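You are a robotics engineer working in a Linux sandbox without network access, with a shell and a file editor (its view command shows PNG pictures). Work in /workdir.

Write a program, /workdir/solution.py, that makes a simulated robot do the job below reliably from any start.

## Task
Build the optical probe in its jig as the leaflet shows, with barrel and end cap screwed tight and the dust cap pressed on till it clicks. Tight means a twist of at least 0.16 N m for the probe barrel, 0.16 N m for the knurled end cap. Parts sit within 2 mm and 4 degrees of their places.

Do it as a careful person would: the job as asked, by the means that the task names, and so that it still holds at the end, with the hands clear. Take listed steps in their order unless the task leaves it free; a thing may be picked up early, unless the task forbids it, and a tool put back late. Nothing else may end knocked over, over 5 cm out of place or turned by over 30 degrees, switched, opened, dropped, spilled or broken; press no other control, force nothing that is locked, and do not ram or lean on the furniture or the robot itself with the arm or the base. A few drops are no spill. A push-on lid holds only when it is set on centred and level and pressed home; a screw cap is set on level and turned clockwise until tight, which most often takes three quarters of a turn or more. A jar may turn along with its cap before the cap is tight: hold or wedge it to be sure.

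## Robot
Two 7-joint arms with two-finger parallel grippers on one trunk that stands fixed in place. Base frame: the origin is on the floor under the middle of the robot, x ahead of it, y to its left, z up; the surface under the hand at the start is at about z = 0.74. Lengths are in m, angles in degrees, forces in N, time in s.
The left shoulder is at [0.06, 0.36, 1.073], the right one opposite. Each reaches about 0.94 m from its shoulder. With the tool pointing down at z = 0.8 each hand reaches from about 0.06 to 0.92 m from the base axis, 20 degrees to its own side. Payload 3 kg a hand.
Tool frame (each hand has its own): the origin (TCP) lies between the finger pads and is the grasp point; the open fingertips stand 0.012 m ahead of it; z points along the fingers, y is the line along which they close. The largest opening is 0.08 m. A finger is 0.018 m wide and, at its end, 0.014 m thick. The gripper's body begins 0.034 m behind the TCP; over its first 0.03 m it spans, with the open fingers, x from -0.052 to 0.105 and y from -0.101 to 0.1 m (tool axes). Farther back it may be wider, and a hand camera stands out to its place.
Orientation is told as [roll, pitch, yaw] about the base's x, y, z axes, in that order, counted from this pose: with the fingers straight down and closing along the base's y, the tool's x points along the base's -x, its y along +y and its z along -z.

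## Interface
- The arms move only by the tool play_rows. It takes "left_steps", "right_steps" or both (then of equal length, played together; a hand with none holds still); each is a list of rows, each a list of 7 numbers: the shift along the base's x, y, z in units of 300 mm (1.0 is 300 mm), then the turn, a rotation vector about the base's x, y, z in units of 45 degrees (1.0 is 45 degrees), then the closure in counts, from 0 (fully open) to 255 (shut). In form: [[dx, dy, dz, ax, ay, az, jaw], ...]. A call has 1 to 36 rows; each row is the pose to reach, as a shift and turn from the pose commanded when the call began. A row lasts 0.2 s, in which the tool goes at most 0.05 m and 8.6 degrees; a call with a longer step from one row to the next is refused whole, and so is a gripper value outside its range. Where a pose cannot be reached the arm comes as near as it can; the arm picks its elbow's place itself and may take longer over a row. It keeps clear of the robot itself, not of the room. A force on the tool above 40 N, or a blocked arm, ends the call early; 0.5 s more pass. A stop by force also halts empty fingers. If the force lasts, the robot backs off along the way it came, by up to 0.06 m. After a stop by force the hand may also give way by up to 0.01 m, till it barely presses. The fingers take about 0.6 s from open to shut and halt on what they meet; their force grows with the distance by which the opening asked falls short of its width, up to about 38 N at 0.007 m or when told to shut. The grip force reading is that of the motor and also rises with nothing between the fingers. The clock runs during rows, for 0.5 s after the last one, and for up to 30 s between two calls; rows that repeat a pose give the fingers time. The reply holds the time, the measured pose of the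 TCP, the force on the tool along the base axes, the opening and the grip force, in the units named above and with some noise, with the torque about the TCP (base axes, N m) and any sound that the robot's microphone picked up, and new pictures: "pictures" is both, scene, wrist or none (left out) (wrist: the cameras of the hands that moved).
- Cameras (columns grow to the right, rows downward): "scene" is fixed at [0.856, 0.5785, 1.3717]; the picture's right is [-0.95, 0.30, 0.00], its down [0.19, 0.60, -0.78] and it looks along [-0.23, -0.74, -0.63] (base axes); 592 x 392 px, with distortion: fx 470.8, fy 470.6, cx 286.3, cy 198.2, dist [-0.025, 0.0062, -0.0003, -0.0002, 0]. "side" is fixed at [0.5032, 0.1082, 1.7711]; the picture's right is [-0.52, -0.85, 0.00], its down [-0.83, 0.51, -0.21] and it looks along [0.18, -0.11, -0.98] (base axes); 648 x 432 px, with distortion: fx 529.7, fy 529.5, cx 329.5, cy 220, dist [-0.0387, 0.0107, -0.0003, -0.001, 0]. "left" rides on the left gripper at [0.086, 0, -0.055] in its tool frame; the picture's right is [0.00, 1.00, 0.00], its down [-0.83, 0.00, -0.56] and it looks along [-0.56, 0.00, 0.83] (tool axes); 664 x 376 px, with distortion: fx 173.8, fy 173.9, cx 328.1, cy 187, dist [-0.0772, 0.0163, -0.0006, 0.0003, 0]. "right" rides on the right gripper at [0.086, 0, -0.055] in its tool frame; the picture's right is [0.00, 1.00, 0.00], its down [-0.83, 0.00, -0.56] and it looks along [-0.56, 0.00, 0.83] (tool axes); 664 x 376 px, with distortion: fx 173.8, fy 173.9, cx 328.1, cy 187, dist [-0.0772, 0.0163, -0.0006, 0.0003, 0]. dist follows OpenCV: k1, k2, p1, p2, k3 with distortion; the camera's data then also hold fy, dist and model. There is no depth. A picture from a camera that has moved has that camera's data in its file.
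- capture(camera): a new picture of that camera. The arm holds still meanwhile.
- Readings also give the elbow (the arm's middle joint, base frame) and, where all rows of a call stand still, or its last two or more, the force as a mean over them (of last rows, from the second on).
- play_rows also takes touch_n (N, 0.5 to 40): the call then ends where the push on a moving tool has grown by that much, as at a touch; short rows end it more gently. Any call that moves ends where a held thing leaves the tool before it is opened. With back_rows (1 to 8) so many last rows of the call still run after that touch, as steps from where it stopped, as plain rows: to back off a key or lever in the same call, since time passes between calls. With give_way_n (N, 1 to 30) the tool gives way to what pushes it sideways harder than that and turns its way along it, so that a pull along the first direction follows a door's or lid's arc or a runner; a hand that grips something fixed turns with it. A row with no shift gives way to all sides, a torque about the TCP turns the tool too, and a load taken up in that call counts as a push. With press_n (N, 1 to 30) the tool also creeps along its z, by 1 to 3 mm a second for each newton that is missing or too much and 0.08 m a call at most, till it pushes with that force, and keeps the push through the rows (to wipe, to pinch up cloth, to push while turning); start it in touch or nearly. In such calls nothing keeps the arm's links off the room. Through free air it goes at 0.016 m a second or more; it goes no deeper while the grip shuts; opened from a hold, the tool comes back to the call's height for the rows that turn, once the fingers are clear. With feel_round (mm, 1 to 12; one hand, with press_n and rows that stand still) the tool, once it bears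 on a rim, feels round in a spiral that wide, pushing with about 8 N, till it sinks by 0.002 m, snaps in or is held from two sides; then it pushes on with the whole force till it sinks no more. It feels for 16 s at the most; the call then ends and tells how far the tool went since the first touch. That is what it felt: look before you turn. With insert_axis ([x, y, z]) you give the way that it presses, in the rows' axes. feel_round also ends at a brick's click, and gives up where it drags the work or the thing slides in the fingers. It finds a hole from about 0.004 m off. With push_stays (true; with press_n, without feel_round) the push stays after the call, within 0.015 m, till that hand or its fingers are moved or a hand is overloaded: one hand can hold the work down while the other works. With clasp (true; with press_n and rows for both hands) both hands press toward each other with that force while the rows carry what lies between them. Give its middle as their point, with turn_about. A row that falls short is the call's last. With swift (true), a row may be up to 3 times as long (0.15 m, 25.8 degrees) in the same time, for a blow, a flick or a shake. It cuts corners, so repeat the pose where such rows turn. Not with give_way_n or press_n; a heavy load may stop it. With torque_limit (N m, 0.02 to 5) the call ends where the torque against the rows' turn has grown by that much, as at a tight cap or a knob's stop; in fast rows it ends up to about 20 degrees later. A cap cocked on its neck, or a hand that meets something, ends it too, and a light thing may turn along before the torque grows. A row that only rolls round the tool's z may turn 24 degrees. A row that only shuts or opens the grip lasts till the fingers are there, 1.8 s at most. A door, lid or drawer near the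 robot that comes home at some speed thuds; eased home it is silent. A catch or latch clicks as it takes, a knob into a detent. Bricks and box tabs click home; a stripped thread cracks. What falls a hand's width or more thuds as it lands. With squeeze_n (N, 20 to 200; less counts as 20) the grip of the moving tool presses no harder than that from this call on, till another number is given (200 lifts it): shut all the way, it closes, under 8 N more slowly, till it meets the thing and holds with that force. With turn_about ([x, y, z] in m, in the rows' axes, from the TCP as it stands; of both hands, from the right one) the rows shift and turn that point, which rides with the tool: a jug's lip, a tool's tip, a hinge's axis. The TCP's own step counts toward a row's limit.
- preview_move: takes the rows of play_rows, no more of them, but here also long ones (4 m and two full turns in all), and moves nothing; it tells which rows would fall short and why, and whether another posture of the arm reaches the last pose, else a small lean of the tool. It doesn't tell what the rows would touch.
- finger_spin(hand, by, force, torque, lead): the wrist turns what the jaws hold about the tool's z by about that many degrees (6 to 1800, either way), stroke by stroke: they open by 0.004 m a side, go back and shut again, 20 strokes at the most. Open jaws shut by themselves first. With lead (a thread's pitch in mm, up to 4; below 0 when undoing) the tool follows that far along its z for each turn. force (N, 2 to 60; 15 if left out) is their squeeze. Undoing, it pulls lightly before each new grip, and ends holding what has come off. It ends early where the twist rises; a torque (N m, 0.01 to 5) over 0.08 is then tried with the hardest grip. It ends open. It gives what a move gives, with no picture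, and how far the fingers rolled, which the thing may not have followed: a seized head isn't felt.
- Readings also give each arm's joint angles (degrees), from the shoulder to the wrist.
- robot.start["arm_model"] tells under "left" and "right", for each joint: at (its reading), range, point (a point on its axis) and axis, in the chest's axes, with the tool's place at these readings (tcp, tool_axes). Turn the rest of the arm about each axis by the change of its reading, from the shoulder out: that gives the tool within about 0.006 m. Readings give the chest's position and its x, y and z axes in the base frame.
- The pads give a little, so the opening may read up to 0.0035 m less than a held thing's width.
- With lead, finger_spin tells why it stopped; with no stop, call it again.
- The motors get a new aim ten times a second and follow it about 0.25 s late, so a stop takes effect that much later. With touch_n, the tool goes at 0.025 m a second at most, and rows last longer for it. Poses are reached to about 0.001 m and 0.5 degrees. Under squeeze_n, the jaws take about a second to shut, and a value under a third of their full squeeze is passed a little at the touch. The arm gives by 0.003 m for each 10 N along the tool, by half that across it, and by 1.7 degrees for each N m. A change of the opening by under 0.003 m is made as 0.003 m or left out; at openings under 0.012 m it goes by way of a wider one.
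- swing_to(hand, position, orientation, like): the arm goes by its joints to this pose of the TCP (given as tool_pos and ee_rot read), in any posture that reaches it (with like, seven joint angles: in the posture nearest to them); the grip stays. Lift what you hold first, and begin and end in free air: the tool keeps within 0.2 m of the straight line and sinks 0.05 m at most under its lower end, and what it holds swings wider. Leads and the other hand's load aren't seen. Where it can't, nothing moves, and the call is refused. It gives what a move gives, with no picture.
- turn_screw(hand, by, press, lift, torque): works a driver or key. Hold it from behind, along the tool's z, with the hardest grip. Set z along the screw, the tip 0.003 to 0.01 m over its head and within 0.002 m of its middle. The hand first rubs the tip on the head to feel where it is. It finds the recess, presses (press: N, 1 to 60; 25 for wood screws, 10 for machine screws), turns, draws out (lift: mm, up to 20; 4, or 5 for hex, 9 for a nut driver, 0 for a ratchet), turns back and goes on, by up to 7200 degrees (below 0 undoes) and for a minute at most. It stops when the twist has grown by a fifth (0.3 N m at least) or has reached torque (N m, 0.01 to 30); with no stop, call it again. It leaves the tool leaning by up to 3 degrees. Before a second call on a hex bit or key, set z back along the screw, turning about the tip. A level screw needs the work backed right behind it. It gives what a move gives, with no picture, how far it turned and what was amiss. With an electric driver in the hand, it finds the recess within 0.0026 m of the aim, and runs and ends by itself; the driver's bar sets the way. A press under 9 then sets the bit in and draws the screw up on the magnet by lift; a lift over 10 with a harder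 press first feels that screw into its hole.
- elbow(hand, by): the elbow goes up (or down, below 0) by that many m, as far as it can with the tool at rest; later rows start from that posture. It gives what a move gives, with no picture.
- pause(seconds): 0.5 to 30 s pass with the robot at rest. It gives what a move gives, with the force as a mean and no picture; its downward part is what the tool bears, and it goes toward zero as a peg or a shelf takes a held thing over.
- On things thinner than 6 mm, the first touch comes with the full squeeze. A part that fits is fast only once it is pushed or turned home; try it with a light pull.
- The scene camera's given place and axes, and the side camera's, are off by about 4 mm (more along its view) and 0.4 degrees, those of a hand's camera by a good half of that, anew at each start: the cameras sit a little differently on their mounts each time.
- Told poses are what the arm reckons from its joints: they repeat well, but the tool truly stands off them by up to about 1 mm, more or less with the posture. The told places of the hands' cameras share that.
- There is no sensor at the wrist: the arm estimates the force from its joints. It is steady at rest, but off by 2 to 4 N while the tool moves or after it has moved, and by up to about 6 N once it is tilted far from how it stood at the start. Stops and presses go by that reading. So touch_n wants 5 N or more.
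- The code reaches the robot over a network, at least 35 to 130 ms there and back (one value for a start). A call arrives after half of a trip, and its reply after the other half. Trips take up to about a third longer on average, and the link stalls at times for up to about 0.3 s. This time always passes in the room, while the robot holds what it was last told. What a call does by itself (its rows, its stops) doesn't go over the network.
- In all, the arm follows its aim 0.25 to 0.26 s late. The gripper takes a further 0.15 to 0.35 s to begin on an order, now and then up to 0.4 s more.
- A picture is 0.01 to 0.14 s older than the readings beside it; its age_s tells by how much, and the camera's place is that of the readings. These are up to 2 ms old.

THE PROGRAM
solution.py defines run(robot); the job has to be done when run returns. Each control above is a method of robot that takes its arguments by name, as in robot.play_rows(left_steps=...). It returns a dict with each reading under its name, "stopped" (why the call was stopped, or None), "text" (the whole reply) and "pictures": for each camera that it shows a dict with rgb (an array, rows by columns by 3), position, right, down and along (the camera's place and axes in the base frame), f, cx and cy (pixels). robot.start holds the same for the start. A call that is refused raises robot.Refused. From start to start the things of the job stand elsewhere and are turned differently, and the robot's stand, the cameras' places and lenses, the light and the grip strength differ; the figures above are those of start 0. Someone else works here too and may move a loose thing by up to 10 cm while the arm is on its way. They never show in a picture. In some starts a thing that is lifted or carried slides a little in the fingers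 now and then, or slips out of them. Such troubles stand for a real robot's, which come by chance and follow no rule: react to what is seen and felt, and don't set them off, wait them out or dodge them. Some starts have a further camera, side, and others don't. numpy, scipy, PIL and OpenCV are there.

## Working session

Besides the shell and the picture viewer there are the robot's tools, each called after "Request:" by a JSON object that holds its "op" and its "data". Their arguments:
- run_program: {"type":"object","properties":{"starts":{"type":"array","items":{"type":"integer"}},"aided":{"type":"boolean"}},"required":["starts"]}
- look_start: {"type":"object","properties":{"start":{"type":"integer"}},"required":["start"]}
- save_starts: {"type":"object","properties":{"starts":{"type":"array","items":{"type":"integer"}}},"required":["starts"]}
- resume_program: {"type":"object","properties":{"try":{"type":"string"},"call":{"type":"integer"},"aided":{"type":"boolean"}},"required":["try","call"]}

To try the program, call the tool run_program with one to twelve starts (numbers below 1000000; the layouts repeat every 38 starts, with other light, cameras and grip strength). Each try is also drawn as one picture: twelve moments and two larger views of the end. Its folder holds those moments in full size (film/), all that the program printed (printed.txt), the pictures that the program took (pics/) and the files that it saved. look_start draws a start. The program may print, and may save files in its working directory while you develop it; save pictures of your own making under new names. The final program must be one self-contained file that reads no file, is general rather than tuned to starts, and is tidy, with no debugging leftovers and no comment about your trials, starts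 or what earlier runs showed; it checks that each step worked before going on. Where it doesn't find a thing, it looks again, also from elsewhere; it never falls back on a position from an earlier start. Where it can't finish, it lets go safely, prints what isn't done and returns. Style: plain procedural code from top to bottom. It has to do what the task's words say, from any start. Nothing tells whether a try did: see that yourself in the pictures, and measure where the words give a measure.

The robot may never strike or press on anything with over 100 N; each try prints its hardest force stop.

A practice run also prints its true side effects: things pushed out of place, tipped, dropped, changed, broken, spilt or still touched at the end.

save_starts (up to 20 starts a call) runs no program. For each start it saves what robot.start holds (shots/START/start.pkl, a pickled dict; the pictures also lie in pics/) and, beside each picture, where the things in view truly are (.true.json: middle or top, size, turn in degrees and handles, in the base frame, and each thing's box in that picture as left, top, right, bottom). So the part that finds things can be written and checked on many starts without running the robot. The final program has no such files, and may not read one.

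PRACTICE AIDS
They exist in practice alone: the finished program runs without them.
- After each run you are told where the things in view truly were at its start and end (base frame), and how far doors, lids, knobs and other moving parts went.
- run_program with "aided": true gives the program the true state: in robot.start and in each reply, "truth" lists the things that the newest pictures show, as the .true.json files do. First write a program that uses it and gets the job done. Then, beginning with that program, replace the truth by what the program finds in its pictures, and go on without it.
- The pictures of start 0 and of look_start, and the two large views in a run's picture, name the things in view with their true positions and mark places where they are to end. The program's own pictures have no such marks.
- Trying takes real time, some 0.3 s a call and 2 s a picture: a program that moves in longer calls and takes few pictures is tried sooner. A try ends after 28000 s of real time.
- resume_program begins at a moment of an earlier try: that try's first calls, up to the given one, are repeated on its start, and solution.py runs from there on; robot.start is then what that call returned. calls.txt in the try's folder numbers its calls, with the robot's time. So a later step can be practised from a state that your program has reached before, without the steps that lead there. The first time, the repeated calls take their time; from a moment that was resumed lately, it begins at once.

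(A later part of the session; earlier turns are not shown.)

```bash
cd /workdir; cat src/d_arms.py src/e_steps.py
```

```text
# ---------------------------------------------------------------- room and reach

SIDE = {"left": 1, "right": -1}
OTHER = {"left": "right", "right": "left"}
PARKING = {"left": np.array([0.33, 0.38, 1.33]), "right": np.array([0.42, -0.55, 1.0])}
LEFTMOST = 0.5  # a wall stands by the table's left end, so the robot keeps within its own width there
DOWNWARD = np.diag([-1.0, 1, -1])
CAMERA = np.array([0.086, 0.0, -0.055])
BODY = np.vstack([box((-30, 30), (-101, 101), (-160, -34), 13), box((-52, -30), (-16, 16), (-80, -45), 10),
                  box((30, 72), (-8, 8), (-95, -55), 10), box((68, 105), (-14, 14), (-74, -36), 10)]
                 + [0.047 * spokes(UP, 16) - back * UP for back in np.arange(0.1, 0.3, 0.02)])
FINGER = [box((-9, 9), (0, 14), (-8, 12), 7),
          np.vstack([box((-9, 9), (8, 17), (-9, -8), 7), box((-12, 12), (0, 28), (-34, -30), 7)])]


def stance_at(place, yaw=0.0, tilt=0.0, roll=0.0):
    return np.r_[place, yaw, tilt, roll]


def axes_of(stance):
    return Rotation.from_euler("yxz", stance[[4, 5, 3]], degrees=True).as_matrix() @ DOWNWARD


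def raised(stance, by):
    return stance + stance_at(by * UP)


def shoulder(hand):
    return np.array([0.06, 0.36 * SIDE[hand], 1.073])


def fingers(opening):
    """Points on each finger's end and on its root, in the tool frame."""
    return [(points + [0, opening / 2, 0]) * [1, side, 1] for points in FINGER for side in (-1, 1)]


def wrist_and_elbow(hand, stance, ease):
    """Where they stand with the elbow up, or None if the arm cannot take this stance.

    `ease` (0 to 1) is the share of the usual margin that is kept from the arm's limits.
    """
    back, across, along = axes_of(stance).T
    outward = unit(at_height(stance[:3] - shoulder(hand), 0))
    wrist = stance[:3] - 0.207 * along - 0.088 * outward
    for _ in range(3):
        span, line = np.linalg.norm(wrist - shoulder(hand)), unit(wrist - shoulder(hand))
        ahead = (span ** 2 + 0.327 ** 2 - 0.393 ** 2) / (2 * span)
        elbow = shoulder(hand) + ahead * line + np.sqrt(max(0.327 ** 2 - ahead ** 2, 0)) * unit(UP - line[2] * line)
        bend = unit(wrist - elbow) - (unit(wrist - elbow) @ along) * along
        wrist = stance[:3] - 0.207 * along - 0.088 * unit(bend)
    level = bearing(outward) - stance[3]
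    twist = SIDE[hand] * (level + wrapped(bearing([-bend @ back, bend @ across]) - level))
    if (0.22 + 0.02 * ease < np.linalg.norm(wrist - shoulder(hand)) < 0.716 - 0.01 * ease
            and bend @ outward > 0.05 + 0.1 * ease and abs(twist - 45) < 152 - 12 * ease):
        return wrist, elbow
    return None


def distances(points, parts):
    """How far each point is from the nearest of the leaflet, the jig and the parts."""
    x, y, yaw = state["leaflet"]
    back, across, up = ((points - [x, y, TABLE]) @ np.array([heading(yaw), heading(yaw + 90), UP]).T).T
    front = up * np.sin(LEAFLET_LEAN) - back * np.cos(LEAFLET_LEAN)
    gaps = [np.max([front, -back, np.abs(across) - 0.21, up - 0.265], 0) - 0.005,
            np.linalg.norm(np.maximum(np.abs(points - at_height(state["jig"], TABLE)) - PLATE, 0), axis=1)]
    low, high = points.min(0) - 0.2, points.max(0) + 0.2
    shapes = [(pose, RADIUS[name], HEIGHT[name]) for name, pose in parts.items() if ((pose[0] > low) & (pose[0] < high)).all()]
    for (foot, axis), radius, height in shapes + [((state["jig"], -UP), BOSS, BOSS_TOP - TABLE)]:
        z = (points - foot) @ axis
        r = np.sqrt(np.maximum(((points - foot) ** 2).sum(1) - z * z, 0))
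        gaps.append(np.hypot(np.maximum(r - radius, 0), np.maximum(np.abs(z - height / 2) - height / 2, 0)))
    return np.min(gaps, 0)


def room(hand, stance, opening, load=(), floor=0.003, parts=None, ease=1):
    """The least gap round the hand, its load and its forearm; -1 if out of reach or too low."""
    arm = wrist_and_elbow(hand, stance, ease)
    if arm is None or arm[0][2] < TABLE + 0.11 or np.linalg.norm(arm[0] - PARKING[OTHER[hand]]) < 0.23 + 0.02 * ease:
        return -1.0
    points = stance[:3] + np.vstack([BODY, *fingers(opening), *load]) @ axes_of(stance).T
    if points[:, 2].min() < TABLE + floor or points[:len(BODY), 2].min() < TABLE + 0.011 or points[:, 1].max() > LEFTMOST:
        return -1.0
    parts = {**state["built"], **state["loose"]} if parts is None else parts
    forearm = np.vstack([np.linspace(stance[:3] - 0.207 * axes_of(stance)[:, 2], arm[0], 4), np.linspace(*arm, 12)])
    return min(distances(points, parts).min(), distances(forearm, parts).min() - 0.075)


def lowest_stance(stance, body=True):
    """The least height of the TCP at which the fingers, and the body too, keep off the table."""
    upward = axes_of(stance)[2]
    return TABLE + max(0.0039 - (np.vstack(fingers(0.07)) @ upward).min(), body * (0.0111 - (BODY @ upward).min()))


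def yaws_at(hand, place, step=15):
    return bearing(place[:3] - shoulder(hand)) - SIDE[hand] * np.arange(-90.0, 181, step)


# ---------------------------------------------------------------- moving

def call(control, **arguments):
    """Runs one control of the robot and keeps its readings."""
    try:
        reply = getattr(state["robot"], control)(**arguments)
    except state["robot"].Refused as refusal:
        raise Trouble(f"the robot refused {control}: {refusal}") from refusal
    state["now"].update(reply)
    state["clicked"] |= "snap" in str(reply.get("heard"))
    return reply


def tool(hand):
    """The measured place and axes of the hand's TCP."""
    turn = Rotation.from_euler("xyz", state["now"][hand + "_ee_rot"], degrees=True)
    return np.array(state["now"][hand + "_tool_pos"]), turn.as_matrix() @ DOWNWARD


def opening_of(hand):
    return state["now"][hand + "_opening"]


def stance_of(hand):
    place, axes = tool(hand)
    tilt, roll, yaw = Rotation.from_matrix(axes @ DOWNWARD).as_euler("yxz", degrees=True)
    return stance_at(place, state["yaw"][hand] + wrapped(yaw - state["yaw"][hand]), tilt, roll)


def rows_to(hand, stances):
    place, axes = tool(hand)
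    return [np.r_[(stance[:3] - place) / 0.3, Rotation.from_matrix(axes_of(stance) @ axes.T).as_rotvec(degrees=True) / 45]
            for stance in stances]


def play(hand, rows, **options):
    """Plays rows of shift and turn; returns why they were stopped, if they were."""
    steps = [[*map(float, row), state["jaw"][hand]] for row in rows]
    stopped = call("play_rows", **{hand + "_steps": steps}, **options)["stopped"]
    check_hold(hand, stopped)
    return stopped


def check_hold(hand, stopped):
    name = state["held"].get(hand)
    if name and ("left the tool" in (stopped or "") or opening_of(hand) < WIDTH[name] - 0.012):
        del state["held"][hand]
        state["last"][name], state["rests"][name] = tool(hand)[0], RESTS[name]
        raise Trouble(f"the {name} slipped out of the fingers")


def through(corners, step=0.04):
    """Stances that lead straight from each of these to the next."""
    stances = []
    for start, end in zip(corners, corners[1:]):
        count = max(np.linalg.norm(end[:3] - start[:3]) / step, np.linalg.norm(end[3:] - start[3:]) / (190 * step))
        stances += list(np.linspace(start, end, 1 + int(np.ceil(count)))[1:])
    return stances or corners[-1:]


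def keep_elbow_up(hand):
    """Undoes the sideways drift of the elbow, which the planning does not reckon with."""
    arm = wrist_and_elbow(hand, stance_of(hand), 0)
    if arm and np.linalg.norm(arm[1] - state["now"][hand + "_elbow"]) > (0.07 if hand == "left" else 0.12):
        check_hold(hand, call("elbow", hand=hand, by=0.1)["stopped"])


def follow(hand, stances):
    """Moves through the stances and comes to rest in the last."""
    for first in range(0, len(stances), 20):
        keep_elbow_up(hand)
        stretch = stances[first:first + 20]
        state["yaw"][hand] = stretch[len(stretch) // 2][3]
        stopped = play(hand, rows_to(hand, stretch + stretch[-1:] * 2))
        if stopped or np.linalg.norm(tool(hand)[0] - stretch[-1][:3]) > 0.008:
            raise Trouble(f"the {hand} hand did not get there ({stopped or 'out of reach'})")


def go_straight(hand, goal):
    follow(hand, through([stance_of(hand), goal]))


def settle(hand, stance):
    """Takes out what is left of the way to the stance."""
    for _ in range(4):
        row = rows_to(hand, [stance])[0]
        if np.linalg.norm(row[:2]) * 0.3 < 0.3 * MM and abs(row[2]) * 0.3 < MM and np.abs(row[3:]).max() * 45 < 0.35:
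            break
        play(hand, [row] * 3)


def shift(hand, by, step=0.02, **options):
    """Moves the hand straight by a vector; returns why it was stopped, if it was."""
    count = 1 + int(np.linalg.norm(by) / step)
    return play(hand, [np.r_[by * (k + 1) / count / 0.3, 0, 0, 0] for k in range(count)], **options)


def set_jaws(hand, opening):
    state["jaw"][hand] = int(round(255 * (1 - min(opening, 0.08) / 0.08)))
    play(hand, [np.zeros(6)] * 2)


def route(hand, start, goal, opening, load=(), ease=0):
    """Stances that lead up, across at the least safe height and down; None if there are none."""
    for pull in (0, 0.1, 0.2):
        for z in np.arange(min(start[2], goal[2], 1.19), 1.2, 0.012):
            ends = [raised(stance, max(z - stance[2], 0)) for stance in (start, goal)]
            inner = [end + stance_at(pull * at_height(shoulder(hand) - end[:3], 0)) for end in ends]
            way = [ends[0], *inner, ends[1]]
            if all(room(hand, stance, opening, load, 0.06, ease=ease) > 0.014 + 0.006 * ease
                   for stance in [*ends, *through(way, 0.02)]):
                return through([start, *way, goal])
    return None


def parked(hand):
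    return np.linalg.norm(tool(hand)[0] - PARKING[hand]) < 0.02


def go_round(hand, goal):
    """Takes the hand and its load to the stance by a free way."""
    load = [hull_of(state["held"][hand], state["grasp"])] if hand in state["held"] else []
    stances = route(hand, stance_of(hand), goal, opening_of(hand), load)
    if stances is None:
        raise Trouble(f"there is no free way for the {hand} hand")
    follow(hand, stances)


def travel(hand, goal):
    if not parked(OTHER[hand]):
        go_round(OTHER[hand], stance_at(PARKING[OTHER[hand]]))
    go_round(hand, goal)


def look(hand):
    picture = call("capture", camera=hand)["pictures"][hand]
    place, axes = tool(hand)
    return make_view(picture, state["error"][hand], [place + points @ axes.T for points in fingers(opening_of(hand))])


# ---------------------------------------------------------------- looking for things

def survey_stances(offset=0.0):
    return [(hand, stance_at([x - offset, y + offset, 0.97])) for hand, x, y in [
        ("left", 0.47, 0.22), ("left", 0.72, 0.22), ("right", 0.72, -0.1), ("right", 0.47, -0.1),
        ("right", 0.47, -0.42), ("right", 0.72, -0.42)]]


def survey():
    """Finds the leaflet, the jig and the parts from above; the hands stay clear of all meanwhile."""
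    views = []
    for offset in (0.0, 0.05):
        for hand, stance in survey_stances(offset):
            if not parked(OTHER[hand]):
                go_straight(OTHER[hand], stance_at(PARKING[OTHER[hand]]))
            go_straight(hand, stance)
            views.append(look(hand))
        leaflet_score, state["leaflet"] = find_leaflet(views)
        jig_score, state["jig"] = best_of(map(find_jig, views))
        if leaflet_score > 0.3 and jig_score > 0.2:
            update_map(views)
            return
    raise Trouble("the jig and the leaflet were not found")


def viewpoint(place, yaw, height, aside=0.012):
    """The stance that puts the camera at this height over the place, a little to one side."""
    stance = stance_at(place + height * UP, yaw)
    stance[:3] -= axes_of(stance) @ (CAMERA - [aside, 0, 0])
    return stance


def look_at(place, height, beyond=0.0, like=None):
    """Looks down on the place, with the right hand and a yaw like the given one if it can.

    `beyond` moves the place down the picture.
    """
    for hand, rise, aside in [(hand, rise, aside) for aside in (0.012, 0.05, 0.1) for rise in (0, 0.04, 0.08, 0.14)
                              for hand in ("right", "left")]:
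        for yaw in sorted(yaws_at(hand, place), key=lambda yaw: abs(yaw - (stance_of(hand)[3] if like is None else like))):
            stance = viewpoint(place, yaw, height + rise, aside + beyond)
            if room(hand, stance, 0.08, floor=0.055) > 0.015 and route(hand, stance_of(hand), stance, 0.08):
                travel(hand, stance)
                return look(hand)
    raise Trouble("no camera gets over that place")


def measure_jig():
    """Views the socket from several sides, which also tells how the right camera sits on the hand."""
    for height in (0.1, 0.12, 0.14):
        views = []
        for yaw, aside in [(0, 0.012), (0, 0.086), (75, 0.012), (150, 0.012), (150, 0.086)]:
            stance = viewpoint(state["jig"], yaw, height, aside)
            if room("right", stance, 0.08) > 0.01:
                travel("right", stance)
                call("pause", seconds=0.5)
                views.append(look("right"))
        if len(views) > 2:
            centre, yaw, error, misfit = fit_socket(views, state["jig"])
            if misfit < 0.5:
                state["jig"], state["socket yaw"], state["error"]["right"] = centre, yaw, error
                return
    raise Trouble("the jig's socket could not be measured")


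def look_around(offset):
    views = []
    for hand, stance in survey_stances(offset)[::-1]:
        if room(hand, stance, 0.08) > 0.015:
            travel(hand, stance)
            views.append(look(hand))
    return views


def hunt(name):
    """Looks for a missing part, which may have fallen over: where it last was, and then all over the table."""
    for offset in [None] * (name in state["last"]) + [0.0, 0.06, -0.05]:
        if offset is None:
            views = [look_at(at_height(state["last"].pop(name), TABLE), 0.2, 0.05)]
        else:
            views = look_around(offset)
        for rests, least in [(state["rests"][name], SEEN), (RESTS[name], FAINT + 0.05 * (offset is None))]:
            state["rests"][name] = rests
            update_map(views, least)
            if name in state["loose"]:
                return
    raise Trouble(f"the {name} was not found")


def locate(name):
    """The part's pose, as seen from close above."""
    for _ in range(5):
        if name not in state["loose"]:
            hunt(name)
        hull = hull_of(name, state["loose"][name])
        place = at_height(middle(name, state["loose"][name]), hull[:, 2].max())
        # Seen at the yaw of the grip, the part's place in the hand is free of the arm's own errors.
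        yaws = [stance[3] for stance in straight_grasps(name, state["loose"][name])]
        view = look_at(place, 0.11, max(0, max(apart(point, place) for point in hull) - 0.03), *yaws[:1])
        update_map([view])
        if name in state["loose"] and apart(middle(name, state["loose"][name]), place) < 0.02:
            if state["rests"][name] != (0,):
                # Of the ways to rest that fit alike, the one that explains more edges is the true one.
                found = [search(view, name, place, tilt) for tilt in state["rests"][name]]
                state["loose"][name] = best_of((score * len(outline(name, pose, view["place"])[0]) ** 0.3, pose)
                                               for score, pose in found if pose)[1]
            return state["loose"][name]
    raise Trouble(f"the {name} could not be made out")


# ---------------------------------------------------------------- taking and putting down

def jaw_gap(name):
    return min(WIDTH[name] + 0.024, 0.08)


def grip_points(name, pose):
    """Where the TCP may take the part, the best first."""
    if upright(pose):
        return [pose[0] + pose[1] * GRIP[name] * MM]
    if name == BARREL:
        return [pose[0] + (pose[1] * along + lift * UP) * MM for lift in (2, 7) for along in (GRIP[name], 82, 58, 34)]
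    _, _, low, high, _ = max(TUBES[name], key=lambda tube: tube[1])
    along = GRIP[name] * MM + 0.001 if abs(pose[1][2]) < 0.7 else (low + high) / 2 * MM
    return [pose[0] + pose[1] * along + 0.004 * UP]


def grasps(hand, name, pose, tilts, parts=None, least=0.004):
    """The stances in which the hand can take the part, the best first."""
    on_end = abs(pose[1][2]) > 0.99
    yaws = yaws_at(hand, pose[0]) if on_end else bearing(pose[1]) + 180.0 * np.arange(-2, 3)
    leans = [(tilt, 0) for tilt in tilts] + [(0, roll) for roll in (-16, -8, 8, 16) if name == BARREL and not on_end]
    found = []
    for rank, point in enumerate(grip_points(name, pose)):
        for stance in (stance_at(point, yaw, *lean) for yaw in yaws for lean in leans):
            stance[2] = max(stance[2], lowest_stance(stance, body=False))
            gap = room(hand, stance, jaw_gap(name), parts=parts)
            if gap > least:
                cost = abs(stance[3]) / 15 + abs(stance[4]) + 3 * abs(stance[5]) + 15 * rank + 5000 * max(0.011 - gap, 0)
                failures = sum((np.abs(stance - other) < stance_at([0.01] * 3, 20, 5, 5)).all() for other in state["failed"])
                found.append((cost + 1000 * failures, stance))
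    return [stance for _, stance in sorted(found, key=lambda one: one[0])]


def straight_grasps(name, pose):
    return grasps("right", name, pose, [0]) if upright(pose) else []


def into_tool(place, axes, pose):
    return (pose[0] - place) @ axes, pose[1] @ axes


def out_of_tool(place, axes, grasp):
    return place + axes @ grasp[0], axes @ grasp[1]


def held_pose(hand):
    return out_of_tool(*tool(hand), state["grasp"])


def seen_in_hand(hand, view, grasp):
    """Fits the held part, which can slide between the pads."""
    name, (place, axes) = state["held"][hand], tool(hand)
    foot, axis = out_of_tool(place, axes, grasp)
    slides = np.array([[x, 0, z] for x in range(-8, 9) for z in range(-6, 15)]) * MM
    scores = match({**view, "paint": None}, name, (foot, axis), slides @ axes.T) - 8 * np.linalg.norm(slides, axis=1)
    pose, _ = fit([view], name, (foot + axes @ slides[scores.argmax()], axis), np.eye(6)[:3], reaches=(3, 2, 1.5, 1.5))
    return into_tool(place, axes, pose)


def take(hand, name, stance):
    """Grips the part in this stance, making sure on the way that it is still there."""
    pose = state["loose"][name]
    above = hull_of(name, pose)[:, 2].max() + 0.025 - stance[2]
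    state["failed"].append(stance)
    set_jaws(hand, jaw_gap(name))
    travel(hand, raised(stance, above))
    score, seen = best_shift({**look(hand), "paint": None}, name, pose, 0.012, 0.001)
    rough = hand == "left" or name != BARREL and not upright(pose)
    if score < FAINT or apart(seen[0], pose[0]) > (0.011 if rough else 0.005):
        raise Trouble(f"the {name} is no longer where it was")
    if rough:
        sideways = axes_of(stance)[:, 1] * (axes_of(stance)[:, 1] @ (seen[0] - pose[0]))
        stance, pose = stance + stance_at(sideways), (pose[0] + sideways, pose[1])
    settle(hand, raised(stance, above))
    if shift(hand, -above * UP, 0.005, touch_n=9):
        raise Trouble(f"the hand met something beside the {name}")
    set_jaws(hand, 0)
    if abs(opening_of(hand) - WIDTH[name] + 0.0015) > 0.004:
        raise Trouble(f"the {name} is not between the fingers")
    state["failed"].pop()
    del state["loose"][name]
    foot, axis = into_tool(*tool(hand), pose)
    state["held"][hand], state["grasp"] = name, (foot * [1, 0, 1], unit(axis * [1, 0, 1]))
    state["as taken"] = state["grasp"], seen_in_hand(hand, look(hand), state["grasp"])


def check_grasp(hand):
    """Looks where the part is in the fingers now and corrects the grasp; returns the view."""
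    name, view, ((foot, axis), before) = state["held"][hand], look(hand), state["as taken"]
    after = seen_in_hand(hand, view, before)
    pixels = [project(view, hull_of(name, out_of_tool(*tool(hand), seen))) for seen in (before, after)]
    if np.abs(pixels[1] - pixels[0])[:, 1].mean() > 1.6:
        foot = foot + after[0] - before[0]
    state["grasp"] = np.array([foot[0], after[0][1], foot[2]]), axis
    return view


def let_go(hand, rise):
    """Opens the jaws a little and lifts the hand off the part."""
    name = state["held"].pop(hand)
    set_jaws(hand, WIDTH[name] + 0.016)
    shift(hand, rise * UP)


def stack_before(name):
    """The poses that the parts before this one will have in the jig."""
    poses, top = {}, state["jig"]
    for below in ORDER[:ORDER.index(name)]:
        poses[below] = top - SINK[below] * MM * UP, UP
        top = top_of(below, poses[below])
    return poses


def gets_at(name, pose, hands):
    """Whether one of the hands will have ample room to take the part when its turn comes."""
    parts = {**{other: pose for other, pose in state["loose"].items() if other != name}, **stack_before(name)}
    return any(grasps(hand, name, pose, [0] if upright(pose) else [-20, 0, 20], parts, 0.01) for hand in hands)


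def spots_for(hand, name, grasp, tilt, near):
    """Stances that put the held part on free table in easy reach of the right hand, nearest first."""
    others = {other: pose for other, pose in {**state["built"], **state["loose"]}.items() if other != name}
    spots = table_grid((0.6, -0.2), 0.45, 0.03, TABLE + 0.02).reshape(-1, 3)
    span = np.linalg.norm((spots - shoulder("right"))[:, :2], axis=1)
    spots = spots[(spots[:, 0] > 0.41) & (spots[:, 1] > -0.56) & (span > 0.42) & (span < 0.7)
                  & (np.linalg.norm(spots - state["jig"], axis=1) > 0.19)]
    gaps = distances(spots, others) - max(RADIUS[name], HEIGHT[name] / 2)
    for spot in sorted(spots[gaps > 0.025], key=lambda spot: apart(spot, near)):
        sideways = abs(tilt) > 25 or (axes_of(stance_at(near[:3], 0, tilt)) @ grasp[1])[2] < 0.9
        for yaw in sorted(yaws_at(hand, spot, 180 if sideways else 30), key=lambda yaw: abs(yaw - near[3])):
            axes = axes_of(stance_at(spot, yaw, tilt))
            pose = resting(name, spot, axes @ grasp[1])
            stance = stance_at(pose[0] - axes @ grasp[0], yaw, tilt)
            stance[2] += np.clip(lowest_stance(stance) - stance[2], 0, 0.012)
            if room(hand, stance, WIDTH[name] + 0.016, parts=others) > 0.015 and gets_at(name, pose, ["right"]):
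                yield stance


def put_down(hand, stance):
    """Lowers the held part onto the table by feel and lets it go."""
    name = state["held"][hand]
    travel(hand, raised(stance, 0.012))
    if not shift(hand, -0.02 * UP, 0.001, touch_n=6) and tool(hand)[0][2] > stance[2]:
        raise Trouble(f"the {name} did not reach the table")
    pose = held_pose(hand)
    tilt = min(RESTS[name], key=lambda tilt: abs(tilt - angle_between(pose[1], UP)) - 30 * (tilt == 0))
    let_go(hand, hull_of(name, pose)[:, 2].max() + 0.03 - tool(hand)[0][2])
    state["loose"][name] = resting(name, middle(name, pose), leaning(bearing(pose[1]), tilt))


def moves_for(name, pose, stand):
    """Hands with stances to take and to put down, those first that turn the part most toward upright."""
    slant = angle_between(pose[1], UP)
    goal = 0 if slant < 125 else 90
    shorts = (0, 5) if name == BARREL else (0, 10, 15, 20, 25)  # it falls the rest of the way
    turns = [slant - goal - short for short in shorts] if slant > 5 and stand else []
    tilts = range(-40, 61, 10 if name == BARREL or slant < 5 else 5)
    options = [(hand, stance) for hand in ("right", "left") for stance in grasps(hand, name, pose, tilts)]
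    for turn in turns + [0]:
        choices = []
        for rank, (hand, stance) in enumerate(options):
            tilt = stance[4] - turn * (1 if pose[1] @ heading(stance[3]) > 0 else -1)
            choices.append((max(abs(tilt), 1.5 * abs(stance[4])) + rank / 10, hand, stance, tilt))
        for _, hand, stance, tilt in sorted(choices, key=lambda one: one[0]):
            if abs(tilt) < 80:
                grasp = into_tool(stance[:3], axes_of(stance), pose)
                for _, target in zip(range(3), spots_for(hand, name, grasp, tilt, stance)):
                    yield hand, stance, target


def plan_move(name, pose, stand):
    """The first of the moves for which there is a free way, or None."""
    for hand, stance, target in moves_for(name, pose, stand):
        load = [hull_of(name, into_tool(stance[:3], axes_of(stance), pose))]
        state["loose"].pop(name)
        way = route(hand, stance, target, WIDTH[name], load, 0.5)
        state["loose"][name] = pose
        if way:
            return hand, stance, target
    return None


def move_aside(name, pose, stand=True):
    """Puts the part where the right hand gets at it well, and turns it upright or toward that."""
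    plan = plan_move(name, pose, stand)
    if plan is None:
        raise Trouble(f"there is no way to take the {name}")
    hand, stance, target = plan
    take(hand, name, stance)
    state["rests"][name] = (0,) if upright(pose) else RESTS[name]
    put_down(hand, target)


def fetch(name):
    """Ends with the part upright in the right hand, gripped from straight above."""
    for _ in range(5):
        pose = locate(name)
        straight = straight_grasps(name, pose)
        if straight:
            take("right", name, straight[0])
            return
        move_aside(name, pose)
    raise Trouble(f"the {name} could not be stood upright within reach")
```

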